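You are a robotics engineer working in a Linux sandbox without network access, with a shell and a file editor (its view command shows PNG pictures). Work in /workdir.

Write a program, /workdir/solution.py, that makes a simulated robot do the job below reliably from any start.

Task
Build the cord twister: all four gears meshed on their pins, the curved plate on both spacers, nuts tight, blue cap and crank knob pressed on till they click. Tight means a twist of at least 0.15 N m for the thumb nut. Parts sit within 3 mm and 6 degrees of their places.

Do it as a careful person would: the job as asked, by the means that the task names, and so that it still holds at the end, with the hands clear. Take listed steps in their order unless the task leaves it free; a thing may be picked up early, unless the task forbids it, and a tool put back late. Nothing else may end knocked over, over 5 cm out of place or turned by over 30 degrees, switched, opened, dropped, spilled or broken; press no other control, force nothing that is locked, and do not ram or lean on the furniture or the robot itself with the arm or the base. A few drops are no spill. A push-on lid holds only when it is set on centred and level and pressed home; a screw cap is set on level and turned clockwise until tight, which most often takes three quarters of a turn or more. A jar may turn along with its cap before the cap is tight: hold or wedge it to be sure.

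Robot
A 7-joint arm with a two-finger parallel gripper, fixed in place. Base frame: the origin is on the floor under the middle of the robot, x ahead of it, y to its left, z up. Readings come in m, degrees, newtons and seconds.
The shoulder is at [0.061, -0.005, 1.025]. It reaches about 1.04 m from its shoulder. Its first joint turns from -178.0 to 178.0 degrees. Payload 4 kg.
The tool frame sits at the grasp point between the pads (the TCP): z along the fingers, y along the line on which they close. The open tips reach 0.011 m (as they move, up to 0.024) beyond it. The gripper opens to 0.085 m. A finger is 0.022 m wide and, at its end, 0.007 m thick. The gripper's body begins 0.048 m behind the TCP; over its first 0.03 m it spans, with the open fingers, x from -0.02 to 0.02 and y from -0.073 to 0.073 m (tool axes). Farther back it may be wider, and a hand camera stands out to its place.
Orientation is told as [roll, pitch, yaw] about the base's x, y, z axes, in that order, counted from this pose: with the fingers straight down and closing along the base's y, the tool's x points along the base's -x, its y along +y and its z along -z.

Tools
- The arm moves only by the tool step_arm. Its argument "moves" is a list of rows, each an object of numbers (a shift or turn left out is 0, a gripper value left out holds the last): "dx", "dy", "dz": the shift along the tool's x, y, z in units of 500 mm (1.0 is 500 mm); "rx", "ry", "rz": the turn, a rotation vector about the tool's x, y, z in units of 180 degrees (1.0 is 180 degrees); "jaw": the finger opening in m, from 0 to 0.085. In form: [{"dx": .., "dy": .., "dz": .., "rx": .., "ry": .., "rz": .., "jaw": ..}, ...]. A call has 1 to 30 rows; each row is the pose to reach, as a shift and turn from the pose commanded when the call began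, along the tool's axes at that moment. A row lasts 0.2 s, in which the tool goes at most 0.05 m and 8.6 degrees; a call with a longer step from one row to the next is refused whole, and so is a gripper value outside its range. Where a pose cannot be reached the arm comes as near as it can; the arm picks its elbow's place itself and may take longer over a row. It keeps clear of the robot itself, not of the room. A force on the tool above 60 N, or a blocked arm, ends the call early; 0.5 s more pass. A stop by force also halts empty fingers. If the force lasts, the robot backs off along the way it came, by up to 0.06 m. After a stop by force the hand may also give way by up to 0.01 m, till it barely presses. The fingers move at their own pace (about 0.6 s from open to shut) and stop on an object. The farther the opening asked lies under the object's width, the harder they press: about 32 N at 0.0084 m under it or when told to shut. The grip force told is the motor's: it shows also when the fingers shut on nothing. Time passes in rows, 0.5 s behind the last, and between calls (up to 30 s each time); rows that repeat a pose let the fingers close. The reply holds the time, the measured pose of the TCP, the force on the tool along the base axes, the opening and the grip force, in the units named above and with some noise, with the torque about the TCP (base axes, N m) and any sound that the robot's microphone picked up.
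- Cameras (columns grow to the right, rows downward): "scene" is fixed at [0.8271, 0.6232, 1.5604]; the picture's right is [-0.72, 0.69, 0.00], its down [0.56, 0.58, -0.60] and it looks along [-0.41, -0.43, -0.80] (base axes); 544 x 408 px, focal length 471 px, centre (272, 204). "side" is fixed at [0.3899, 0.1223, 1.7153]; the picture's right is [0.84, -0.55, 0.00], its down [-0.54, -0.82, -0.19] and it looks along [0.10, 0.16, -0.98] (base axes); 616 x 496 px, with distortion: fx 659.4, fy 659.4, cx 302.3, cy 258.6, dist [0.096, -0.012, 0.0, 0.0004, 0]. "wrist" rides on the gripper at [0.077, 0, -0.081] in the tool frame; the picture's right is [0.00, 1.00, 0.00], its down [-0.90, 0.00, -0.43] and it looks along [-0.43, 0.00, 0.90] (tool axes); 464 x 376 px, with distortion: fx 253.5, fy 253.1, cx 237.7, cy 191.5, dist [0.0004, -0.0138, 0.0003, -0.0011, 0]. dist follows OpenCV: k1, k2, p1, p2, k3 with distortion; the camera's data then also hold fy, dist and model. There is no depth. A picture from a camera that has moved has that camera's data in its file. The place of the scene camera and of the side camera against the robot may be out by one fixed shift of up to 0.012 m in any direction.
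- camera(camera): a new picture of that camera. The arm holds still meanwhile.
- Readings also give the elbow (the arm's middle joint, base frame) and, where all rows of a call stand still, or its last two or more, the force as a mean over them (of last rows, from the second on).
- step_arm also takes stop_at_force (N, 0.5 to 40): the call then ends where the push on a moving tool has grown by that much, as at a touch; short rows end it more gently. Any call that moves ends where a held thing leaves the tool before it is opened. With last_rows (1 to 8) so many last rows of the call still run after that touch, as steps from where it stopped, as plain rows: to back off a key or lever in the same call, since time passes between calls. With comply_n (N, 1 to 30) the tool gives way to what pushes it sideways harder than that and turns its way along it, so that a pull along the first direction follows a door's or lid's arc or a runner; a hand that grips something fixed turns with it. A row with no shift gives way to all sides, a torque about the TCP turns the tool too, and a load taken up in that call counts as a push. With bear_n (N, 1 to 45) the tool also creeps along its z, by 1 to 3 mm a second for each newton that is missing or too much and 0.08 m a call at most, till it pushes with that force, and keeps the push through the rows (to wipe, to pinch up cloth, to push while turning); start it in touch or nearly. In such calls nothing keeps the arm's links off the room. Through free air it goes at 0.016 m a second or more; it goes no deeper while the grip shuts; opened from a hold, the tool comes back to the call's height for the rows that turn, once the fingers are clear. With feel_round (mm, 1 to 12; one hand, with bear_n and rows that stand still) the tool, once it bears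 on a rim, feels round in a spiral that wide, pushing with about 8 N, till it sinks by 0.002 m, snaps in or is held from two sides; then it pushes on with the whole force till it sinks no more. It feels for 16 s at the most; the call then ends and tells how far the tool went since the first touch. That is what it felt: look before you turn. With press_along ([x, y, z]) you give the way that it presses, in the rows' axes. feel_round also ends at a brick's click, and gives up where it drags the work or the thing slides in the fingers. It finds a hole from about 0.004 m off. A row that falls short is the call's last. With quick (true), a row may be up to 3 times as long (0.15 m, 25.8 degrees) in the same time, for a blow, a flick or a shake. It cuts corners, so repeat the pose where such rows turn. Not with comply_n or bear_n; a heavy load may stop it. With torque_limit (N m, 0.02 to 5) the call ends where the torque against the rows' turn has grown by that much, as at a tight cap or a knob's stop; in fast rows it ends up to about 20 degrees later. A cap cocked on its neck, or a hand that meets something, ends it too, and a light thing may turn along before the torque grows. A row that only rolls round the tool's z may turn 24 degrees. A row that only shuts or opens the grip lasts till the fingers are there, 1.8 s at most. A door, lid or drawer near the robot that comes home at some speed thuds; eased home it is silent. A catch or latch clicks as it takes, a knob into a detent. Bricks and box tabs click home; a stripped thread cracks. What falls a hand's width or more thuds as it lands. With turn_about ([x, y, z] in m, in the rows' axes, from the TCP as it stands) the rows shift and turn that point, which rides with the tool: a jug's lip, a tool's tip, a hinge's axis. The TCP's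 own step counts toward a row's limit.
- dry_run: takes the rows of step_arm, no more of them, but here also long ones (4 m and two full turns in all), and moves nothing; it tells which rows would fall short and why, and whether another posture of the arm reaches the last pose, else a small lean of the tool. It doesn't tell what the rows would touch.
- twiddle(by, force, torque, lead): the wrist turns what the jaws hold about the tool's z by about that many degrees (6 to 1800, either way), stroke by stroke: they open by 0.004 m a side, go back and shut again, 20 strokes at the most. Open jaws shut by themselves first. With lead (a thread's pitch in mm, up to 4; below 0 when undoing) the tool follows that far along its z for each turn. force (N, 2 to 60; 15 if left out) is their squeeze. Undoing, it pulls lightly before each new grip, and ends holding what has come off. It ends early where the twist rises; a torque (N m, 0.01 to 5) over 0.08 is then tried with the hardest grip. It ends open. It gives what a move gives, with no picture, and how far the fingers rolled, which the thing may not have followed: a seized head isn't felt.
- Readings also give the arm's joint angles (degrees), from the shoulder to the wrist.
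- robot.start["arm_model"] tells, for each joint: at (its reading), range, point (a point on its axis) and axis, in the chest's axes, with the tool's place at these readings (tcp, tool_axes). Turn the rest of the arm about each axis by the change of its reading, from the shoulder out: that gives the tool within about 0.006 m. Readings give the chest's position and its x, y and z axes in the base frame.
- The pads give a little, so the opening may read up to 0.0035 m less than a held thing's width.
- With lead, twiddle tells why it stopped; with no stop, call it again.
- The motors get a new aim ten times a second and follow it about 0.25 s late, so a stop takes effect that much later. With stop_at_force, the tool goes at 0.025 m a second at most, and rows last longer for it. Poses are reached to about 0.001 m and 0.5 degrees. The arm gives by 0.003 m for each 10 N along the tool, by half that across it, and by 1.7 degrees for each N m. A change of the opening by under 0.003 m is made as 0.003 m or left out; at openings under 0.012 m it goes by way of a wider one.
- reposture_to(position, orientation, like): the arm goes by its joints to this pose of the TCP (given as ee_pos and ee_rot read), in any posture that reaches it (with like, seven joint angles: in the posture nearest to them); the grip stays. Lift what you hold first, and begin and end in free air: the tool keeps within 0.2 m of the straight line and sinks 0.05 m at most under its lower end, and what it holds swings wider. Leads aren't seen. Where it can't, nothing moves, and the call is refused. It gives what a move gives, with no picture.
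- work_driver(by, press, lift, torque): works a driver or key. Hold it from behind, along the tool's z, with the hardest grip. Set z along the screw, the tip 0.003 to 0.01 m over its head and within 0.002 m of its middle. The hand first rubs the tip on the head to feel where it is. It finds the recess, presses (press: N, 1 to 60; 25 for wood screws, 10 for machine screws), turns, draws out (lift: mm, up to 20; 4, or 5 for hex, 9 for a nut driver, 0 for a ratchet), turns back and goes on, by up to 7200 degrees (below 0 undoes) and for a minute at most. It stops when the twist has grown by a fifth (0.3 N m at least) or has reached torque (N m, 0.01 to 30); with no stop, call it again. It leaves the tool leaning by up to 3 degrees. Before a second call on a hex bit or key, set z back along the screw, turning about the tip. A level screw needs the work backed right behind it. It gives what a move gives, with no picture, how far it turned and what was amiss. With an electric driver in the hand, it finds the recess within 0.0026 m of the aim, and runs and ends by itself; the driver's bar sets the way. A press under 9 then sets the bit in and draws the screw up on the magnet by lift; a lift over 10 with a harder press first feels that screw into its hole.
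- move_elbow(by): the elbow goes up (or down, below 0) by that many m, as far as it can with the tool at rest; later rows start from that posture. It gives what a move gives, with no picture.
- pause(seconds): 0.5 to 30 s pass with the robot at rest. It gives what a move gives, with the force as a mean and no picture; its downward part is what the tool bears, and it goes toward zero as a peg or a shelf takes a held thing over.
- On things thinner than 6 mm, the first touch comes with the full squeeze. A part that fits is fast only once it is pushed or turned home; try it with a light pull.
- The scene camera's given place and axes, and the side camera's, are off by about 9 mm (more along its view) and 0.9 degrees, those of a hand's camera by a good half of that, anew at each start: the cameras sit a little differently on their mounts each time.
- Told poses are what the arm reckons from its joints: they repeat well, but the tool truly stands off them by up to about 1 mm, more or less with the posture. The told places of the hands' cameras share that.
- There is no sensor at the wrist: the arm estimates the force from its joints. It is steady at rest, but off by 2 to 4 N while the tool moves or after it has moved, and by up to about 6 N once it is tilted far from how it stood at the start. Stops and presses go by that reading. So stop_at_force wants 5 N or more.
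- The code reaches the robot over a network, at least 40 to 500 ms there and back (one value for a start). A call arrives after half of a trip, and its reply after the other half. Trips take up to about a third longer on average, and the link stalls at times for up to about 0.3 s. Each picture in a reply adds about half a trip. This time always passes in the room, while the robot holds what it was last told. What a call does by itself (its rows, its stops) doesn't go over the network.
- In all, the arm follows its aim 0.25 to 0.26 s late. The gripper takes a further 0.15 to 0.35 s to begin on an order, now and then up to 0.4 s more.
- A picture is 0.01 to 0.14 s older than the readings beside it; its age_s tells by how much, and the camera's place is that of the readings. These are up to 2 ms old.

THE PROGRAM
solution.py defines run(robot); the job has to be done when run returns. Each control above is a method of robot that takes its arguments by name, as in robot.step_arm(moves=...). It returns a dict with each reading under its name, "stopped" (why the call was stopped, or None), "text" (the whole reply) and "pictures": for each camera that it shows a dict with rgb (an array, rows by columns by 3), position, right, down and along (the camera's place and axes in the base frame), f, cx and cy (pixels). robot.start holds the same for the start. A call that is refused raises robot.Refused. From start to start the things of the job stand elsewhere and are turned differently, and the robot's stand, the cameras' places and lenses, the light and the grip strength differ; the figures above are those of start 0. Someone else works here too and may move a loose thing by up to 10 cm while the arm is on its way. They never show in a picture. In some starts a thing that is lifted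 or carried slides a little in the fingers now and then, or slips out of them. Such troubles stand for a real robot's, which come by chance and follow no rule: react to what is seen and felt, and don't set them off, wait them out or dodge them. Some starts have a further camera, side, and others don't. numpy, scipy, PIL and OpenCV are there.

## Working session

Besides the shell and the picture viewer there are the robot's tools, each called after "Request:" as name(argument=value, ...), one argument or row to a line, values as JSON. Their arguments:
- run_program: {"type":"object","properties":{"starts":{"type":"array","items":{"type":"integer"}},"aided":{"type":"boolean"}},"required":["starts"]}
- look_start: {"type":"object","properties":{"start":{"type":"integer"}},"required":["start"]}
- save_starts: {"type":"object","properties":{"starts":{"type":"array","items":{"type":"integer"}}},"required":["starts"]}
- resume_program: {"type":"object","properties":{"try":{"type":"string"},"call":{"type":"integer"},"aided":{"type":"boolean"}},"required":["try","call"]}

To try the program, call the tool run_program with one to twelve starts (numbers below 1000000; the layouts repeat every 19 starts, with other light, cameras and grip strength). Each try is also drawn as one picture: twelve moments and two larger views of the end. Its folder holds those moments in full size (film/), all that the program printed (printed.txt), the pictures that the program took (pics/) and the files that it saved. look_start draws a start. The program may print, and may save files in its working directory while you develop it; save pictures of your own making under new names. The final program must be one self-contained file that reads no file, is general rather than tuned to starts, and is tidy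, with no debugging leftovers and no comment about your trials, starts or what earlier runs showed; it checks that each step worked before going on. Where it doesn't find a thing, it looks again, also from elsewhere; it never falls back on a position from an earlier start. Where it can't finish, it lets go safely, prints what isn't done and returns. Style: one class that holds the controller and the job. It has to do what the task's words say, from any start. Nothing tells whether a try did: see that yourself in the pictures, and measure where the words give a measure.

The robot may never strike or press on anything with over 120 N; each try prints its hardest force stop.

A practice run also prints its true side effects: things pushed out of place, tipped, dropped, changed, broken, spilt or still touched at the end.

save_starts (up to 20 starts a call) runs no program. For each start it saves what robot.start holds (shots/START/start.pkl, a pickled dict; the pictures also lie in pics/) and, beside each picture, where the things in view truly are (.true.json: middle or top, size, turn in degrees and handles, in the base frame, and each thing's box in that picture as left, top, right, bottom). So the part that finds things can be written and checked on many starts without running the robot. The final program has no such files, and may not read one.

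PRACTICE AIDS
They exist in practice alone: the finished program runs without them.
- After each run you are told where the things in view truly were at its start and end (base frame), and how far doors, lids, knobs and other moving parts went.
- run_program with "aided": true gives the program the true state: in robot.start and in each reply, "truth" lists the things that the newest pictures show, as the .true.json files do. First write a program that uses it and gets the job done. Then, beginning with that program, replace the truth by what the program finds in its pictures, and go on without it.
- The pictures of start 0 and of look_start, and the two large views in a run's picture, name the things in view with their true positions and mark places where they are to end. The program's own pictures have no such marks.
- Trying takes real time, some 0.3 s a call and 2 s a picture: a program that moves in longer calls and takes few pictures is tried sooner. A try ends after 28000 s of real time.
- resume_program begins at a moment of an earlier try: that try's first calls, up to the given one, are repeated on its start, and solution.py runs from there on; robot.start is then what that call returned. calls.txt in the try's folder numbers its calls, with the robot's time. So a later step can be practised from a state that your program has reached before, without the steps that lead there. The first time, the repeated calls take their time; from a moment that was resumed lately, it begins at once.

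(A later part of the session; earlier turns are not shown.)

Request:
run_program(
  starts=[114,115,116,118,119,120,122,123,124,127,129,131],
  aided=true,
)

```text
start 114: the program ran to its end; ended at 44 s after 38 calls; force stops 0; side effects: none; picture: runs/008_start114/film.png
truly, at the start (base frame, m): twister base middle [0.525, 0.383, 0.788], turned -45.0 degrees; big red gear middle [0.443, 0.601, 0.773], turned -62.0 degrees; white hook gear middle [0.614, 0.304, 0.782], turned 165.0 degrees; white hook gear middle [0.738, 0.175, 0.773], turned -89.0 degrees; white hook gear middle [0.472, 0.258, 0.778], turned -40.0 degrees; black spacer middle [0.66, 0.4, 0.757], turned -173.0 degrees; black spacer middle [0.416, 0.482, 0.766], turned 80.0 degrees; curved keeper plate middle [0.682, 0.258, 0.77], turned -135.0 degrees; thumb nut middle [0.351, 0.382, 0.758], turned -17.0 degrees; thumb nut middle [0.56, 0.204, 0.766], turned -59.0 degrees; blue hub cap middle [0.296, 0.455, 0.766], turned -131.0 degrees; crank knob middle [0.528, 0.539, 0.758], turned 61.0 degrees; grey felt board middle [0.52, 0.378, 0.76], turned -45.0 degrees
truly, at the end (base frame, m): twister base middle [0.525, 0.383, 0.788], turned -45.0 degrees; big red gear middle [0.443, 0.601, 0.773], turned -62.0 degrees; white hook gear middle [0.614, 0.304, 0.782], turned 165.0 degrees; white hook gear middle [0.738, 0.175, 0.773], turned -89.0 degrees; white hook gear middle [0.472, 0.258, 0.778], turned -40.0 degrees; black spacer middle [0.66, 0.4, 0.757], turned -173.0 degrees; black spacer middle [0.416, 0.482, 0.766], turned 80.0 degrees; curved keeper plate middle [0.682, 0.258, 0.77], turned -135.0 degrees; thumb nut middle [0.351, 0.382, 0.758],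 turned -17.0 degrees; thumb nut middle [0.56, 0.204, 0.766], turned -59.0 degrees; blue hub cap middle [0.296, 0.455, 0.766], turned -131.0 degrees; crank knob middle [0.528, 0.539, 0.758], turned 61.0 degrees; grey felt board middle [0.52, 0.378, 0.76], turned -45.0 degrees; winder crank middle [0.676, 0.492, 0.837], turned to 0.0 degrees (shut 0.0, open 360.0); counter key middle [0.578, 0.553, 0.807], slid to -0.0 (shut 0.0, open 0.005); number wheel middle [0.56, 0.566, 0.777], turned to -0.0 degrees (shut 0.0, open 360.0)
truly, parts that move: counter key slides from 0 (shut) to 5 (open) mm: -0 at the start, -0 to -0 on the way, -0 at the end; number wheel turns from 0 (shut) to 360 (open) degrees: -0 at the start, -0 to -0 on the way, -0 at the end; winder crank turns from 0 (shut) to 360 (open) degrees: 0 at the start, 0 to 0 on the way, 0 at the end; yellow weft row slides from 0 (shut) to 90 (open) mm: 60 at the start, 60 to 60 on the way, 60 at the end; winder spindle turns from 0 (shut) to 360 (open) degrees: 0 at the start, 0 to 0 on the way, 0 at the end; kitchen scale tare button slides from 0 (shut) to 2 (open) mm: -0 at the start, -0 to -0 on the way, -0 at the end
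level 0.7547 [50.0, 42.9, 2.4, 54.3, 10.3, 83.5, -93.7] [[ 49.1  43.    0.   54.4  11.9  83.6 -94.8]] | t16 r18 z208.8 F [-0.9, 0.7, 0.6] T -0.04 w85.2 0.2 | 
end [25.5, 52.9, -39.5, 62.9, 42.8, 79.4, 61.5] | t44 r61 z115.0 F [-0.5, 1.2, -0.1] T 0.08 w85.2 0.1 |

start 115: the program ran to its end; ended at 39 s after 38 calls; force stops 0; side effects: none; picture: runs/008_start115/film.png
truly, at the start (base frame, m): twister base middle [0.525, 0.383, 0.788], turned -45.0 degrees; big red gear middle [0.409, 0.491, 0.773], turned 16.0 degrees; white hook gear middle [0.461, 0.29, 0.782], turned -55.0 degrees; white hook gear middle [0.572, 0.202, 0.782], turned -33.0 degrees; white hook gear middle [0.748, 0.169, 0.773], turned -139.0 degrees; black spacer middle [0.246, 0.506, 0.757], turned 12.0 degrees; black spacer middle [0.377, 0.651, 0.757], turned -154.0 degrees; curved keeper plate middle [0.682, 0.258, 0.77], turned -135.0 degrees; thumb nut middle [0.642, 0.129, 0.762], turned 46.0 degrees; thumb nut middle [0.595, 0.462, 0.761], turned -30.0 degrees; blue hub cap middle [0.351, 0.437, 0.766], turned 71.0 degrees; crank knob middle [0.433, 0.35, 0.767], turned 63.0 degrees
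truly, at the end (base frame, m): twister base middle [0.525, 0.383, 0.788], turned -45.0 degrees; big red gear middle [0.409, 0.491, 0.773], turned 16.0 degrees; white hook gear middle [0.461, 0.29, 0.782], turned -55.0 degrees; white hook gear middle [0.572, 0.202, 0.782], turned -33.0 degrees; white hook gear middle [0.748, 0.169, 0.773], turned -139.0 degrees; black spacer middle [0.246, 0.506, 0.757], turned 12.0 degrees; black spacer middle [0.377, 0.651, 0.757], turned -154.0 degrees; curved keeper plate middle [0.682, 0.258, 0.77], turned -135.0 degrees; thumb nut middle [0.642, 0.129, 0.762], turned 46.0 degrees; thumb nut middle [0.595, 0.462, 0.761], turned -30.0 degrees; blue hub cap middle [0.351, 0.437, 0.766], turned 71.0 degrees; crank knob middle [0.433, 0.35, 0.767], turned 63.0 degrees; grey felt board middle [0.52, 0.379, 0.76], turned -45.0 degrees; winder crank middle [0.676, 0.492, 0.837], turned to 0.0 degrees (shut 0.0, open 360.0); counter key middle [0.578, 0.553, 0.807], slid to -0.0 (shut 0.0, open 0.005); number wheel middle [0.56, 0.566, 0.777], turned to -0.0 degrees (shut 0.0, open 360.0)
truly, parts that move: counter key slides from 0 (shut) to 5 (open) mm: -0 at the start, -0 to -0 on the way, -0 at the end; number wheel turns from 0 (shut) to 360 (open) degrees: -0 at the start, -0 to -0 on the way, -0 at the end; winder crank turns from 0 (shut) to 360 (open) degrees: 0 at the start, 0 to 0 on the way, 0 at the end; winder spindle turns from 0 (shut) to 360 (open) degrees: 0 at the start, 0 to 0 on the way, 0 at the end; kitchen scale tare button slides from 0 (shut) to 2 (open) mm: -0 at the start, -0 to -0 on the way, -0 at the end
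level 0.7532 [45.7, 41.0, 1.0, 67.6, 11.8, 71.6, -92.2] [[ 45.4  41.    0.   67.6  12.4  71.6 -92.8]] | t13 r15 z158.5 F [-1.0, 1.3, -1.6] T -0.07 w85.1 0.0 | 
end [21.0, 51.0, -38.3, 67.0, 40.9, 78.4, 56.6] | t39 r50 z113.5 F [-1.0, 0.0, -2.4] T 0.05 w85.1 0.1 |

start 116: the program ran to its end; ended at 58 s after 38 calls; force stops 0; side effects: none; picture: runs/008_start116/film.png
truly, at the start (base frame, m): twister base middle [0.525, 0.383, 0.788], turned -45.0 degrees; big red gear middle [0.272, 0.564, 0.764], turned 40.0 degrees; white hook gear middle [0.675, 0.363, 0.782], turned 138.0 degrees; white hook gear middle [0.332, 0.419, 0.782], turned -134.0 degrees; white hook gear middle [0.61, 0.458, 0.778], turned 162.0 degrees; black spacer middle [0.382, 0.659, 0.757], turned 25.0 degrees; black spacer middle [0.34, 0.628, 0.757], turned -172.0 degrees; curved keeper plate middle [0.682, 0.258, 0.77], turned -135.0 degrees; thumb nut middle [0.755, 0.19, 0.757], turned 75.0 degrees; thumb nut middle [0.655, 0.148, 0.761], turned -8.0 degrees; blue hub cap middle [0.421, 0.537, 0.766], turned 159.0 degrees; crank knob middle [0.547, 0.493, 0.765], turned 47.0 degrees; grey felt board middle [0.52, 0.378, 0.76], turned -45.0 degrees; winder crank middle [0.676, 0.492, 0.837], turned to 0.0 degrees (shut 0.0, open 360.0); counter key middle [0.578, 0.553, 0.807], slid to -0.0 (shut 0.0, open 0.005); number wheel middle [0.56, 0.566, 0.777], turned to -0.0 degrees (shut 0.0, open 360.0)
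truly, at the end (base frame, m): twister base middle [0.525, 0.383, 0.788], turned -45.0 degrees; big red gear middle [0.272, 0.564, 0.764], turned 40.0 degrees; white hook gear middle [0.675, 0.363, 0.782], turned 138.0 degrees; white hook gear middle [0.332, 0.419, 0.782], turned -134.0 degrees; white hook gear middle [0.61, 0.458, 0.778], turned 162.0 degrees; black spacer middle [0.382, 0.659, 0.757], turned 25.0 degrees; black spacer middle [0.34, 0.628, 0.757], turned -172.0 degrees; curved keeper plate middle [0.682, 0.258, 0.77], turned -135.0 degrees; thumb nut middle [0.755, 0.19, 0.757], turned 75.0 degrees; thumb nut middle [0.655, 0.148, 0.761], turned -8.0 degrees; blue hub cap middle [0.421, 0.537, 0.766], turned 159.0 degrees; crank knob middle [0.547, 0.493, 0.765], turned 47.0 degrees; grey felt board middle [0.52, 0.378, 0.76], turned -45.0 degrees; winder crank middle [0.676, 0.492, 0.837], turned to 0.0 degrees (shut 0.0, open 360.0); counter key middle [0.578, 0.553, 0.807], slid to -0.0 (shut 0.0, open 0.005); number wheel middle [0.56, 0.566, 0.777], turned to -0.0 degrees (shut 0.0, open 360.0)
truly, parts that move: winder crank turns from 0 (shut) to 360 (open) degrees: 0 at the start, 0 to 0 on the way, 0 at the end; counter key slides from 0 (shut) to 5 (open) mm: -0 at the start, -0 to -0 on the way, -0 at the end; number wheel turns from 0 (shut) to 360 (open) degrees: -0 at the start, -0 to -0 on the way, -0 at the end; yellow weft row slides from 0 (shut) to 90 (open) mm: 60 at the start, 60 to 60 on the way, 60 at the end; winder spindle turns from 0 (shut) to 360 (open) degrees: 0 at the start, 0 to 0 on the way, 0 at the end; kitchen scale tare button slides from 0 (shut) to 2 (open) mm: -0 at the start, -0 to -0 on the way, -0 at the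 end
level 0.7467 [48.4, 42.8, 2.4, 54.4, 10.0, 83.1, -92.1] [[ 47.5  43.    0.   54.2  11.7  83.3 -93.1]] | t17 r24 z209.4 F [0.1, 0.8, 1.4] T -0.03 w85.1 0.0 | 
end [24.3, 54.0, -39.5, 62.3, 43.2, 79.8, 59.7] | t58 r76 z106.4 F [-0.9, 0.2, -0.4] T 0.07 w85.1 0.0 |

start 118: the program ran to its end; ended at 55 s after 38 calls; force stops 0; side effects: none; picture: runs/008_start118/film.png
truly, at the start (base frame, m): twister base middle [0.525, 0.383, 0.788], turned -45.0 degrees; big red gear middle [0.292, 0.588, 0.764], turned -43.0 degrees; white hook gear middle [0.698, 0.123, 0.773], turned -21.0 degrees; white hook gear middle [0.551, 0.174, 0.777], turned 163.0 degrees; white hook gear middle [0.667, 0.374, 0.782], turned -129.0 degrees; black spacer middle [0.432, 0.353, 0.766], turned 96.0 degrees; black spacer middle [0.447, 0.598, 0.766], turned 51.0 degrees; curved keeper plate middle [0.682, 0.258, 0.77], turned -135.0 degrees; thumb nut middle [0.559, 0.253, 0.766], turned -52.0 degrees; thumb nut middle [0.625, 0.163, 0.766], turned -45.0 degrees; blue hub cap middle [0.36, 0.483, 0.766], turned 172.0 degrees; crank knob middle [0.37, 0.654, 0.759], turned 29.0 degrees
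truly, at the end (base frame, m): twister base middle [0.525, 0.383, 0.788], turned -45.0 degrees; big red gear middle [0.292, 0.588, 0.764], turned -43.0 degrees; white hook gear middle [0.698, 0.123, 0.773], turned -21.0 degrees; white hook gear middle [0.551, 0.174, 0.777], turned 163.0 degrees; white hook gear middle [0.667, 0.374, 0.782], turned -129.0 degrees; black spacer middle [0.432, 0.353, 0.766], turned 96.0 degrees; black spacer middle [0.447, 0.598, 0.766], turned 51.0 degrees; curved keeper plate middle [0.682, 0.258, 0.77], turned -135.0 degrees; thumb nut middle [0.559, 0.253, 0.766], turned -52.0 degrees; thumb nut middle [0.625, 0.163, 0.766], turned -45.0 degrees; blue hub cap middle [0.36, 0.483, 0.766], turned 172.0 degrees; crank knob middle [0.37, 0.654, 0.759], turned 29.0 degrees; grey felt board middle [0.52, 0.379, 0.76], turned -45.0 degrees; winder crank middle [0.676, 0.492, 0.837], turned to 0.0 degrees (shut 0.0, open 360.0); counter key middle [0.578, 0.553, 0.807], slid to -0.0 (shut 0.0, open 0.005); number wheel middle [0.56, 0.566, 0.777], turned to -0.0 degrees (shut 0.0, open 360.0)
truly, parts that move: counter key slides from 0 (shut) to 5 (open) mm: -0 at the start, -0 to -0 on the way, -0 at the end; number wheel turns from 0 (shut) to 360 (open) degrees: -0 at the start, -0 to -0 on the way, -0 at the end; winder crank turns from 0 (shut) to 360 (open) degrees: 0 at the start, 0 to 0 on the way, 0 at the end; yellow weft row slides from 0 (shut) to 90 (open) mm: 60 at the start, 60 to 60 on the way, 60 at the end; winder spindle turns from 0 (shut) to 360 (open) degrees: 0 at the start, 0 to 0 on the way, 0 at the end; kitchen scale tare button slides from 0 (shut) to 2 (open) mm: -0 at the start, -0 to -0 on the way, -0 at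 the end
level 0.7488 [48.0, 41.6, 2.4, 56.9, 10.7, 81.8, -91.7] [[ 47.1  41.7   0.   56.8  12.2  82.  -92.8]] | t15 r18 z209.3 F [-0.9, -0.3, -0.3] T 0.2 w85.1 0.0 | 
end [23.4, 52.6, -38.3, 64.2, 41.8, 78.8, 58.9] | t54 r64 z109.8 F [-0.3, 0.1, 0.4] T 0.1 w85.1 0.0 |

start 119: the program ran to its end; ended at 36 s after 38 calls; force stops 0; side effects: none; picture: runs/008_start119/film.png
truly, at the start (base frame, m): twister base middle [0.312, 0.525, 0.788], turned -45.0 degrees; big red gear middle [0.214, 0.729, 0.773], turned -110.0 degrees; white hook gear middle [0.382, 0.613, 0.778], turned -58.0 degrees; white hook gear middle [0.421, 0.554, 0.782], turned -157.0 degrees; white hook gear middle [0.279, 0.424, 0.782], turned -141.0 degrees; black spacer middle [0.156, 0.627, 0.766], turned 133.0 degrees; black spacer middle [0.095, 0.612, 0.766], turned -81.0 degrees; curved keeper plate middle [0.47, 0.4, 0.77], turned -135.0 degrees; thumb nut middle [0.412, 0.264, 0.761], turned 26.0 degrees; thumb nut middle [0.598, 0.395, 0.757], turned -122.0 degrees; blue hub cap middle [0.162, 0.493, 0.759], turned 117.0 degrees; crank knob middle [0.067, 0.653, 0.762], turned 18.0 degrees
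truly, at the end (base frame, m): twister base middle [0.312, 0.525, 0.788], turned -45.0 degrees; big red gear middle [0.214, 0.729, 0.773], turned -110.0 degrees; white hook gear middle [0.382, 0.613, 0.778], turned -58.0 degrees; white hook gear middle [0.421, 0.554, 0.782], turned -157.0 degrees; white hook gear middle [0.279, 0.424, 0.782], turned -141.0 degrees; black spacer middle [0.156, 0.627, 0.766], turned 133.0 degrees; black spacer middle [0.095, 0.612, 0.766], turned -81.0 degrees; curved keeper plate middle [0.47, 0.4, 0.77], turned -135.0 degrees; thumb nut middle [0.412, 0.264, 0.761], turned 26.0 degrees; thumb nut middle [0.598, 0.395, 0.757], turned -122.0 degrees; blue hub cap middle [0.162, 0.493, 0.759], turned 117.0 degrees; crank knob middle [0.067, 0.653, 0.762], turned 18.0 degrees; grey felt board middle [0.307, 0.52, 0.76], turned -45.0 degrees; counter key middle [0.366, 0.695, 0.807], slid to -0.0 (shut 0.0, open 0.005); number wheel middle [0.347, 0.707, 0.777], turned to -0.0 degrees (shut 0.0, open 360.0); winder crank middle [0.464, 0.634, 0.837], turned to 0.0 degrees (shut 0.0, open 360.0)
truly, parts that move: winder crank turns from 0 (shut) to 360 (open) degrees: 0 at the start, 0 to 0 on the way, 0 at the end; counter key slides from 0 (shut) to 5 (open) mm: -0 at the start, -0 to -0 on the way, -0 at the end; number wheel turns from 0 (shut) to 360 (open) degrees: -0 at the start, -0 to -0 on the way, -0 at the end; yellow weft row slides from 0 (shut) to 90 (open) mm: 60 at the start, 60 to 60 on the way, 60 at the end; winder spindle turns from 0 (shut) to 360 (open) degrees: 0 at the start, 0 to 0 on the way, 0 at the end
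level 0.7456 [46.4, 35.6, -2.7, 68.0, -11.0, 76.0, 90.1] [[ 48.   35.6   0.   68.1 -12.7  76.3  91.1]] | t7 r10 z209.7 F [1.8, -0.5, -0.6] T -0.03 w85.2 0.1 | 
end [74.0, 46.7, 23.8, 69.7, -28.6, 74.2, -54.3] | t36 r50 z104.5 F [1.6, -0.6, 0.8] T -0.09 w85.2 0.0 |

start 120: the program ran to its end; ended at 47 s after 38 calls; force stops 0; side effects: none; picture: runs/008_start120/film.png
truly, at the start (base frame, m): twister base middle [0.56, 0.348, 0.788], turned -45.0 degrees; big red gear middle [0.477, 0.47, 0.773], turned 135.0 degrees; white hook gear middle [0.834, 0.193, 0.773], turned 51.0 degrees; white hook gear middle [0.766, 0.141, 0.773], turned 175.0 degrees; white hook gear middle [0.54, 0.231, 0.782], turned 61.0 degrees; black spacer middle [0.416, 0.424, 0.766], turned 64.0 degrees; black spacer middle [0.343, 0.427, 0.766], turned -1.0 degrees; curved keeper plate middle [0.718, 0.223, 0.77], turned -135.0 degrees; thumb nut middle [0.401, 0.366, 0.766], turned 123.0 degrees; thumb nut middle [0.696, 0.073, 0.757], turned -160.0 degrees; blue hub cap middle [0.6, 0.466, 0.759], turned -42.0 degrees; crank knob middle [0.355, 0.563, 0.758], turned -152.0 degrees; grey felt board middle [0.555, 0.343, 0.76], turned -45.0 degrees; winder crank middle [0.711, 0.457, 0.837], turned to 0.0 degrees (shut 0.0, open 360.0); counter key middle [0.614, 0.518, 0.807], slid to -0.0 (shut 0.0, open 0.005); number wheel middle [0.595, 0.531, 0.777], turned to -0.0 degrees (shut 0.0, open 360.0)
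truly, at the end (base frame, m): twister base middle [0.56, 0.348, 0.788], turned -45.0 degrees; big red gear middle [0.477, 0.47, 0.773], turned 135.0 degrees; white hook gear middle [0.834, 0.193, 0.773], turned 51.0 degrees; white hook gear middle [0.766, 0.141, 0.773], turned 175.0 degrees; white hook gear middle [0.54, 0.231, 0.782], turned 61.0 degrees; black spacer middle [0.416, 0.424, 0.766], turned 64.0 degrees; black spacer middle [0.343, 0.427, 0.766], turned -1.0 degrees; curved keeper plate middle [0.718, 0.223, 0.77], turned -135.0 degrees; thumb nut middle [0.401, 0.366, 0.766], turned 123.0 degrees; thumb nut middle [0.696, 0.073, 0.757], turned -160.0 degrees; blue hub cap middle [0.6, 0.466, 0.759], turned -42.0 degrees; crank knob middle [0.355, 0.563, 0.758], turned -152.0 degrees; grey felt board middle [0.555, 0.343, 0.76], turned -45.0 degrees; winder crank middle [0.711, 0.457, 0.837], turned to 0.0 degrees (shut 0.0, open 360.0); counter key middle [0.614, 0.518, 0.807], slid to -0.0 (shut 0.0, open 0.005); number wheel middle [0.595, 0.531, 0.777], turned to -0.0 degrees (shut 0.0, open 360.0)
truly, parts that move: winder crank turns from 0 (shut) to 360 (open) degrees: 0 at the start, 0 to 0 on the way, 0 at the end; counter key slides from 0 (shut) to 5 (open) mm: -0 at the start, -0 to -0 on the way, -0 at the end; number wheel turns from 0 (shut) to 360 (open) degrees: -0 at the start, -0 to -0 on the way, -0 at the end; yellow weft row slides from 0 (shut) to 90 (open) mm: 60 at the start, 60 to 60 on the way, 60 at the end; winder spindle turns from 0 (shut) to 360 (open) degrees: 0 at the start, 0 to 0 on the way, 0 at the end; kitchen scale tare button slides from 0 (shut) to 2 (open) mm: -0 at the start, -0 to -0 on the way, -0 at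 the end
level 0.7485 [43.0, 43.0, 0.2, 54.2, 11.7, 82.4, -88.3] [[ 43.1  43.    0.   54.3  11.9  82.3 -88.5]] | t16 r16 z209.0 F [-1.0, 0.6, 0.6] T -0.09 w85.2 0.0 | 
end [20.8, 54.4, -37.8, 59.8, 41.4, 81.0, 57.0] | t47 r56 z109.2 F [0.1, 1.2, 0.5] T -0.03 w85.2 0.0 |

start 122: the program ran to its end; ended at 50 s after 38 calls; force stops 0; side effects: none; picture: runs/008_start122/film.png
truly, at the start (base frame, m): twister base middle [0.489, 0.419, 0.788], turned -45.0 degrees; big red gear middle [0.247, 0.607, 0.764], turned 92.0 degrees; white hook gear middle [0.367, 0.505, 0.782], turned 149.0 degrees; white hook gear middle [0.763, 0.257, 0.773], turned 61.0 degrees; white hook gear middle [0.547, 0.236, 0.782], turned 35.0 degrees; black spacer middle [0.389, 0.395, 0.766], turned 159.0 degrees; black spacer middle [0.601, 0.466, 0.757], turned 20.0 degrees; curved keeper plate middle [0.647, 0.294, 0.77], turned -135.0 degrees; thumb nut middle [0.611, 0.175, 0.761], turned -94.0 degrees; thumb nut middle [0.334, 0.419, 0.766], turned 18.0 degrees; blue hub cap middle [0.443, 0.331, 0.766], turned -59.0 degrees; crank knob middle [0.458, 0.607, 0.758], turned 61.0 degrees; grey felt board middle [0.484, 0.414, 0.76], turned -45.0 degrees
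truly, at the end (base frame, m): twister base middle [0.489, 0.419, 0.788], turned -45.0 degrees; big red gear middle [0.247, 0.607, 0.764], turned 92.0 degrees; white hook gear middle [0.367, 0.505, 0.782], turned 149.0 degrees; white hook gear middle [0.763, 0.257, 0.773], turned 61.0 degrees; white hook gear middle [0.547, 0.236, 0.782], turned 35.0 degrees; black spacer middle [0.389, 0.395, 0.766], turned 159.0 degrees; black spacer middle [0.601, 0.466, 0.757], turned 20.0 degrees; curved keeper plate middle [0.647, 0.294, 0.77], turned -135.0 degrees; thumb nut middle [0.611, 0.175, 0.761], turned -94.0 degrees; thumb nut middle [0.334, 0.419, 0.766], turned 18.0 degrees; blue hub cap middle [0.443, 0.331, 0.766], turned -59.0 degrees; crank knob middle [0.458, 0.607, 0.758], turned 61.0 degrees; grey felt board middle [0.484, 0.414, 0.76], turned -45.0 degrees; winder crank middle [0.64, 0.528, 0.837], turned to 0.0 degrees (shut 0.0, open 360.0); counter key middle [0.543, 0.589, 0.807], slid to -0.0 (shut 0.0, open 0.005); number wheel middle [0.524, 0.601, 0.777], turned to -0.0 degrees (shut 0.0, open 360.0)
truly, parts that move: counter key slides from 0 (shut) to 5 (open) mm: -0 at the start, -0 to -0 on the way, -0 at the end; number wheel turns from 0 (shut) to 360 (open) degrees: -0 at the start, -0 to -0 on the way, -0 at the end; winder crank turns from 0 (shut) to 360 (open) degrees: 0 at the start, 0 to 0 on the way, 0 at the end; yellow weft row slides from 0 (shut) to 90 (open) mm: 60 at the start, 60 to 60 on the way, 60 at the end; winder spindle turns from 0 (shut) to 360 (open) degrees: 0 at the start, 0 to 0 on the way, 0 at the end; kitchen scale tare button slides from 0 (shut) to 2 (open) mm: -0 at the start, -0 to -0 on the way, -0 at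 the end
level 0.7465 [54.4, 45.0, 2.4, 50.2, 9.8, 86.2, -97.3] [[ 53.6  45.1   0.   50.2  11.5  86.3 -98.4]] | t17 r25 z209.5 F [-0.6, 0.0, -0.4] T 0.14 w85.3 0.0 | 
end [29.9, 55.0, -42.0, 61.9, 46.2, 79.8, 64.5] | t50 r70 z106.4 F [0.2, -0.6, 0.3] T -0.01 w85.3 0.0 |

start 123: the program ran to its end; ended at 46 s after 38 calls; force stops 0; side effects: none; picture: runs/008_start123/film.png
truly, at the start (base frame, m): twister base middle [0.489, 0.348, 0.788], turned -45.0 degrees; big red gear middle [0.308, 0.605, 0.764], turned -146.0 degrees; white hook gear middle [0.678, 0.109, 0.773], turned -65.0 degrees; white hook gear middle [0.543, 0.455, 0.778], turned 54.0 degrees; white hook gear middle [0.532, 0.157, 0.782], turned 157.0 degrees; black spacer middle [0.425, 0.571, 0.757], turned -68.0 degrees; black spacer middle [0.252, 0.444, 0.766], turned -175.0 degrees; curved keeper plate middle [0.647, 0.223, 0.77], turned -135.0 degrees; thumb nut middle [0.43, 0.275, 0.766], turned 174.0 degrees; thumb nut middle [0.623, 0.056, 0.757], turned 134.0 degrees; blue hub cap middle [0.26, 0.398, 0.757], turned 132.0 degrees; crank knob middle [0.385, 0.272, 0.758], turned -122.0 degrees; grey felt board middle [0.484, 0.343, 0.76], turned -45.0 degrees; counter key middle [0.543, 0.518, 0.807], slid to -0.0 (shut 0.0, open 0.005); number wheel middle [0.524, 0.531, 0.777], turned to -0.0 degrees (shut 0.0, open 360.0); row counter middle [0.53, 0.531, 0.775], turned -45.0 degrees
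truly, at the end (base frame, m): twister base middle [0.489, 0.348, 0.788], turned -45.0 degrees; big red gear middle [0.308, 0.605, 0.764], turned -146.0 degrees; white hook gear middle [0.678, 0.109, 0.773], turned -65.0 degrees; white hook gear middle [0.543, 0.455, 0.778], turned 54.0 degrees; white hook gear middle [0.532, 0.157, 0.782], turned 157.0 degrees; black spacer middle [0.425, 0.571, 0.757], turned -68.0 degrees; black spacer middle [0.252, 0.444, 0.766], turned -175.0 degrees; curved keeper plate middle [0.647, 0.223, 0.77], turned -135.0 degrees; thumb nut middle [0.43, 0.275, 0.766], turned 174.0 degrees; thumb nut middle [0.623, 0.056, 0.757], turned 134.0 degrees; blue hub cap middle [0.26, 0.398, 0.757], turned 132.0 degrees; crank knob middle [0.385, 0.272, 0.758], turned -122.0 degrees; grey felt board middle [0.484, 0.343, 0.76], turned -45.0 degrees; winder crank middle [0.64, 0.457, 0.837], turned to 0.0 degrees (shut 0.0, open 360.0); counter key middle [0.543, 0.518, 0.807], slid to -0.0 (shut 0.0, open 0.005); number wheel middle [0.524, 0.531, 0.777], turned to -0.0 degrees (shut 0.0, open 360.0)
truly, parts that move: counter key slides from 0 (shut) to 5 (open) mm: -0 at the start, -0 to -0 on the way, -0 at the end; number wheel turns from 0 (shut) to 360 (open) degrees: -0 at the start, -0 to -0 on the way, -0 at the end; winder crank turns from 0 (shut) to 360 (open) degrees: 0 at the start, 0 to 0 on the way, 0 at the end; winder spindle turns from 0 (shut) to 360 (open) degrees: 0 at the start, 0 to 0 on the way, 0 at the end; kitchen scale tare button slides from 0 (shut) to 2 (open) mm: -0 at the start, -0 to -0 on the way, -0 at the end
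level 0.7492 [50.6, 33.5, 2.2, 71.7, 10.9, 75.8, -95.6] [[ 49.5  33.5   0.   71.7  12.1  76.  -96.6]] | t16 r21 z209.5 F [0.7, -0.2, -1.3] T 0.09 w85.3 0.0 | 
end [20.4, 46.4, -41.1, 79.1, 41.9, 72.8, 54.9] | t46 r63 z109.3 F [0.4, -1.1, -0.4] T 0.1 w85.3 0.0 |

start 124: the program ran to its end; ended at 46 s after 38 calls; force stops 0; side effects: none; picture: runs/008_start124/film.png
truly, at the start (base frame, m): twister base middle [0.563, 0.346, 0.788], turned -44.0 degrees; big red gear middle [0.379, 0.6, 0.764], turned 50.0 degrees; white hook gear middle [0.515, 0.523, 0.782], turned 53.0 degrees; white hook gear middle [0.696, 0.376, 0.778], turned -120.0 degrees; white hook gear middle [0.445, 0.283, 0.778], turned 119.0 degrees; black spacer middle [0.402, 0.388, 0.766], turned 40.0 degrees; black spacer middle [0.502, 0.275, 0.766], turned -164.0 degrees; curved keeper plate middle [0.724, 0.224, 0.77], turned -134.0 degrees; thumb nut middle [0.638, 0.258, 0.766], turned 140.0 degrees; thumb nut middle [0.772, 0.142, 0.757], turned -128.0 degrees; blue hub cap middle [0.405, 0.448, 0.766], turned 100.0 degrees; crank knob middle [0.537, 0.248, 0.767], turned -18.0 degrees
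truly, at the end (base frame, m): twister base middle [0.563, 0.346, 0.788], turned -44.0 degrees; big red gear middle [0.379, 0.6, 0.764], turned 50.0 degrees; white hook gear middle [0.515, 0.523, 0.782], turned 53.0 degrees; white hook gear middle [0.696, 0.376, 0.778], turned -120.0 degrees; white hook gear middle [0.445, 0.283, 0.778], turned 119.0 degrees; black spacer middle [0.402, 0.388, 0.766], turned 40.0 degrees; black spacer middle [0.502, 0.275, 0.766], turned -164.0 degrees; curved keeper plate middle [0.724, 0.224, 0.77], turned -134.0 degrees; thumb nut middle [0.638, 0.258, 0.766], turned 140.0 degrees; thumb nut middle [0.772, 0.142, 0.757], turned -128.0 degrees; blue hub cap middle [0.405, 0.448, 0.766], turned 100.0 degrees; crank knob middle [0.537, 0.248, 0.767], turned -18.0 degrees; grey felt board middle [0.559, 0.341, 0.76], turned -44.0 degrees; winder crank middle [0.711, 0.457, 0.837], turned to 0.0 degrees (shut 0.0, open 360.0); counter key middle [0.614, 0.518, 0.807], slid to -0.0 (shut 0.0, open 0.005); number wheel middle [0.595, 0.531, 0.777], turned to -0.0 degrees (shut 0.0, open 360.0)
truly, parts that move: counter key slides from 0 (shut) to 5 (open) mm: -0 at the start, -0 to -0 on the way, -0 at the end; number wheel turns from 0 (shut) to 360 (open) degrees: -0 at the start, -0 to -0 on the way, -0 at the end; winder crank turns from 0 (shut) to 360 (open) degrees: 0 at the start, 0 to 0 on the way, 0 at the end; yellow weft row slides from 0 (shut) to 90 (open) mm: 60 at the start, 60 to 60 on the way, 60 at the end; winder spindle turns from 0 (shut) to 360 (open) degrees: 0 at the start, 0 to 0 on the way, 0 at the end; kitchen scale tare button slides from 0 (shut) to 2 (open) mm: -0 at the start, -0 to -0 on the way, -0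 at the end
level 0.7398 [43.4, 43.2, -0.6, 53.8, 12.4, 82.9, -89.4] [[ 43.8  43.2   0.   53.9  12.   82.8 -89.3]] | t16 r23 z209.3 F [-0.8, -1.5, 1.7] T -0.08 w85.2 0.0 | 
end [21.6, 54.7, -37.3, 60.8, 41.4, 79.7, 57.7] | t46 r64 z100.7 F [-1.3, 0.4, 1.5] T -0.13 w85.2 0.0 |

start 127: the program ran to its end; ended at 51 s after 38 calls; force stops 0; side effects: none; picture: runs/008_start127/film.png
truly, at the start (base frame, m): twister base middle [0.544, 0.359, 0.788], turned -136.0 degrees; big red gear middle [0.499, 0.569, 0.77], turned 116.0 degrees; white hook gear middle [0.689, 0.301, 0.782], turned -45.0 degrees; white hook gear middle [0.646, 0.132, 0.782], turned 59.0 degrees; white hook gear middle [0.573, 0.21, 0.782], turned -124.0 degrees; black spacer middle [0.599, 0.288, 0.766], turned 35.0 degrees; black spacer middle [0.408, 0.322, 0.758], turned 138.0 degrees; curved keeper plate middle [0.718, 0.223, 0.77], turned -135.0 degrees; thumb nut middle [0.483, 0.25, 0.758], turned 14.0 degrees; thumb nut middle [0.783, 0.134, 0.757], turned -64.0 degrees; blue hub cap middle [0.36, 0.401, 0.766], turned 180.0 degrees; crank knob middle [0.336, 0.524, 0.759], turned -179.0 degrees; grey felt board middle [0.555, 0.343, 0.76], turned -45.0 degrees; winder crank middle [0.711, 0.457, 0.837], turned to 0.0 degrees (shut 0.0, open 360.0)
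truly, at the end (base frame, m): twister base middle [0.544, 0.359, 0.788], turned -136.0 degrees; big red gear middle [0.499, 0.569, 0.77], turned 116.0 degrees; white hook gear middle [0.689, 0.301, 0.782], turned -45.0 degrees; white hook gear middle [0.646, 0.132, 0.782], turned 59.0 degrees; white hook gear middle [0.573, 0.21, 0.782], turned -124.0 degrees; black spacer middle [0.599, 0.288, 0.766], turned 35.0 degrees; black spacer middle [0.408, 0.322, 0.758], turned 138.0 degrees; curved keeper plate middle [0.718, 0.223, 0.77], turned -135.0 degrees; thumb nut middle [0.483, 0.25, 0.758], turned 14.0 degrees; thumb nut middle [0.783, 0.134, 0.757], turned -64.0 degrees; blue hub cap middle [0.36, 0.401, 0.766], turned 180.0 degrees; crank knob middle [0.336, 0.524, 0.759], turned -179.0 degrees; grey felt board middle [0.555, 0.343, 0.76], turned -45.0 degrees; winder crank middle [0.711, 0.457, 0.837], turned to 0.0 degrees (shut 0.0, open 360.0); counter key middle [0.614, 0.518, 0.807], slid to -0.0 (shut 0.0, open 0.005); number wheel middle [0.595, 0.531, 0.777], turned to -0.0 degrees (shut 0.0, open 360.0)
truly, parts that move: winder crank turns from 0 (shut) to 360 (open) degrees: 0 at the start, 0 to 0 on the way, 0 at the end; counter key slides from 0 (shut) to 5 (open) mm: -0 at the start, -0 to -0 on the way, -0 at the end; number wheel turns from 0 (shut) to 360 (open) degrees: -0 at the start, -0 to -0 on the way, -0 at the end; winder spindle turns from 0 (shut) to 360 (open) degrees: 0 at the start, 0 to 0 on the way, 0 at the end; kitchen scale tare button slides from 0 (shut) to 2 (open) mm: -0 at the start, -0 to -0 on the way, -0 at the end
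level 0.7528 [42.8, 41.4, -0.2, 57.3, 12.1, 80.6, -89.1] [[ 43.   41.4   0.   57.3  12.   80.5 -89.2]] | t17 r20 z209.2 F [0.3, -0.4, 0.3] T 0.2 w85.1 0.0 | 
end [20.5, 53.3, -37.8, 61.5, 41.2, 80.9, 56.6] | t50 r67 z113.3 F [0.0, 0.6, 0.6] T 0.12 w85.1 0.1 |

start 129: the program ran to its end; ended at 45 s after 38 calls; force stops 0; side effects: none; picture: runs/008_start129/film.png
truly, at the start (base frame, m): twister base middle [0.569, 0.429, 0.788], turned -162.0 degrees; big red gear middle [0.477, 0.541, 0.773], turned 135.0 degrees; white hook gear middle [0.689, 0.372, 0.782], turned -45.0 degrees; white hook gear middle [0.717, 0.162, 0.773], turned 125.0 degrees; white hook gear middle [0.79, 0.241, 0.773], turned -141.0 degrees; black spacer middle [0.287, 0.511, 0.758], turned 43.0 degrees; black spacer middle [0.427, 0.487, 0.766], turned 120.0 degrees; curved keeper plate middle [0.718, 0.294, 0.77], turned -135.0 degrees; thumb nut middle [0.828, 0.279, 0.757], turned 178.0 degrees; thumb nut middle [0.611, 0.194, 0.759], turned 6.0 degrees; blue hub cap middle [0.442, 0.619, 0.766], turned -80.0 degrees; crank knob middle [0.254, 0.54, 0.758], turned -125.0 degrees; grey felt board middle [0.555, 0.414, 0.76], turned -45.0 degrees
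truly, at the end (base frame, m): twister base middle [0.569, 0.429, 0.788], turned -162.0 degrees; big red gear middle [0.477, 0.541, 0.773], turned 135.0 degrees; white hook gear middle [0.689, 0.372, 0.782], turned -45.0 degrees; white hook gear middle [0.717, 0.162, 0.773], turned 125.0 degrees; white hook gear middle [0.79, 0.241, 0.773], turned -141.0 degrees; black spacer middle [0.287, 0.511, 0.758], turned 43.0 degrees; black spacer middle [0.427, 0.487, 0.766], turned 120.0 degrees; curved keeper plate middle [0.718, 0.294, 0.77], turned -135.0 degrees; thumb nut middle [0.828, 0.279, 0.757], turned 178.0 degrees; thumb nut middle [0.611, 0.194, 0.759], turned 6.0 degrees; blue hub cap middle [0.442, 0.619, 0.766], turned -80.0 degrees; crank knob middle [0.254, 0.54, 0.758], turned -125.0 degrees; grey felt board middle [0.555, 0.414, 0.76], turned -45.0 degrees; winder crank middle [0.711, 0.528, 0.837], turned to 0.0 degrees (shut 0.0, open 360.0); counter key middle [0.614, 0.589, 0.807], slid to -0.0 (shut 0.0, open 0.005); number wheel middle [0.595, 0.601, 0.777], turned to -0.0 degrees (shut 0.0, open 360.0)
truly, parts that move: counter key slides from 0 (shut) to 5 (open) mm: -0 at the start, -0 to -0 on the way, -0 at the end; number wheel turns from 0 (shut) to 360 (open) degrees: -0 at the start, -0 to -0 on the way, -0 at the end; winder crank turns from 0 (shut) to 360 (open) degrees: 0 at the start, 0 to 0 on the way, 0 at the end; winder spindle turns from 0 (shut) to 360 (open) degrees: 0 at the start, 0 to 0 on the way, 0 at the end; kitchen scale tare button slides from 0 (shut) to 2 (open) mm: -0 at the start, -0 to -0 on the way, -0 at the end
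level 0.7369 [46.4, 50.4, -0.9, 39.6, 12.6, 90.3, -91.2] [[ 46.8  50.3   0.   39.8  11.9  90.1 -91. ]] | t15 r22 z209.7 F [-0.1, 0.0, -0.7] T -0.22 w85.2 0.2 | 
end [27.6, 59.7, -38.1, 50.5, 44.1, 83.6, 63.8] | t45 r64 z96.6 F [-0.5, -0.7, 0.0] T -0.08 w85.2 0.0 |

start 131: the program ran to its end; ended at 43 s after 38 calls; force stops 0; side effects: none; picture: runs/008_start131/film.png
truly, at the start (base frame, m): twister base middle [0.582, 0.166, 0.788], turned -177.0 degrees; big red gear middle [0.615, 0.285, 0.773], turned 90.0 degrees; white hook gear middle [0.659, 0.052, 0.782], turned 138.0 degrees; white hook gear middle [0.571, 0.056, 0.782], turned -30.0 degrees; white hook gear middle [0.461, 0.026, 0.777], turned 54.0 degrees; black spacer middle [0.495, 0.338, 0.766], turned -170.0 degrees; black spacer middle [0.555, 0.429, 0.757], turned -109.0 degrees; curved keeper plate middle [0.613, -0.06, 0.77], turned -180.0 degrees; thumb nut middle [0.491, 0.264, 0.766], turned -122.0 degrees; thumb nut middle [0.696, -0.157, 0.757], turned -44.0 degrees; blue hub cap middle [0.684, 0.38, 0.766], turned 17.0 degrees; crank knob middle [0.582, 0.388, 0.767], turned 98.0 degrees; grey felt board middle [0.581, 0.14, 0.76], turned -90.0 degrees; winder crank middle [0.776, 0.12, 0.837], turned to 0.0 degrees (shut 0.0, open 360.0); counter key middle [0.75, 0.232, 0.807], slid to -0.0 (shut 0.0, open 0.005)
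truly, at the end (base frame, m): twister base middle [0.582, 0.166, 0.788], turned -177.0 degrees; big red gear middle [0.615, 0.285, 0.773], turned 90.0 degrees; white hook gear middle [0.659, 0.052, 0.782], turned 138.0 degrees; white hook gear middle [0.571, 0.056, 0.782], turned -30.0 degrees; white hook gear middle [0.461, 0.026, 0.777], turned 54.0 degrees; black spacer middle [0.495, 0.338, 0.766], turned -170.0 degrees; black spacer middle [0.555, 0.429, 0.757], turned -109.0 degrees; curved keeper plate middle [0.613, -0.06, 0.77], turned -180.0 degrees; thumb nut middle [0.491, 0.264, 0.766], turned -122.0 degrees; thumb nut middle [0.696, -0.157, 0.757], turned -44.0 degrees; blue hub cap middle [0.684, 0.38, 0.766], turned 17.0 degrees; crank knob middle [0.582, 0.388, 0.767], turned 98.0 degrees; grey felt board middle [0.581, 0.14, 0.76], turned -90.0 degrees; counter key middle [0.75, 0.232, 0.807], slid to -0.0 (shut 0.0, open 0.005); number wheel middle [0.746, 0.254, 0.777], turned to -0.0 degrees (shut 0.0, open 360.0); row counter middle [0.75, 0.25, 0.775], turned -90.0 degrees
truly, parts that move: winder crank turns from 0 (shut) to 360 (open) degrees: 0 at the start, 0 to 0 on the way, 0 at the end; counter key slides from 0 (shut) to 5 (open) mm: -0 at the start, -0 to -0 on the way, -0 at the end; number wheel turns from 0 (shut) to 360 (open) degrees: -0 at the start, -0 to -0 on the way, -0 at the end; yellow weft row slides from 0 (shut) to 90 (open) mm: 60 at the start, 60 to 60 on the way, 60 at the end; winder spindle turns from 0 (shut) to 360 (open) degrees: 0 at the start, 0 to 0 on the way, 0 at the end; kitchen scale tare button slides from 0 (shut) to 2 (open) mm: -0 at the start, -0 to -0 on the way, -0 at the end
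level 0.7569 [-1.3, 34.5, -2.0, 70.0, -11.4, 76.2, 94.6] [[ -0.1  34.4   0.   70.1 -12.6  76.2  95.3]] | t8 r11 z209.6 F [-0.5, -0.3, 1.9] T 0.0 w85.1 0.0 | 
end [33.9, 45.7, 38.2, 74.7, -38.0, 76.7, -50.7] | t43 r58 z116.7 F [1.0, 0.3, 2.5] T 0.03 w85.1 0.0 |
```

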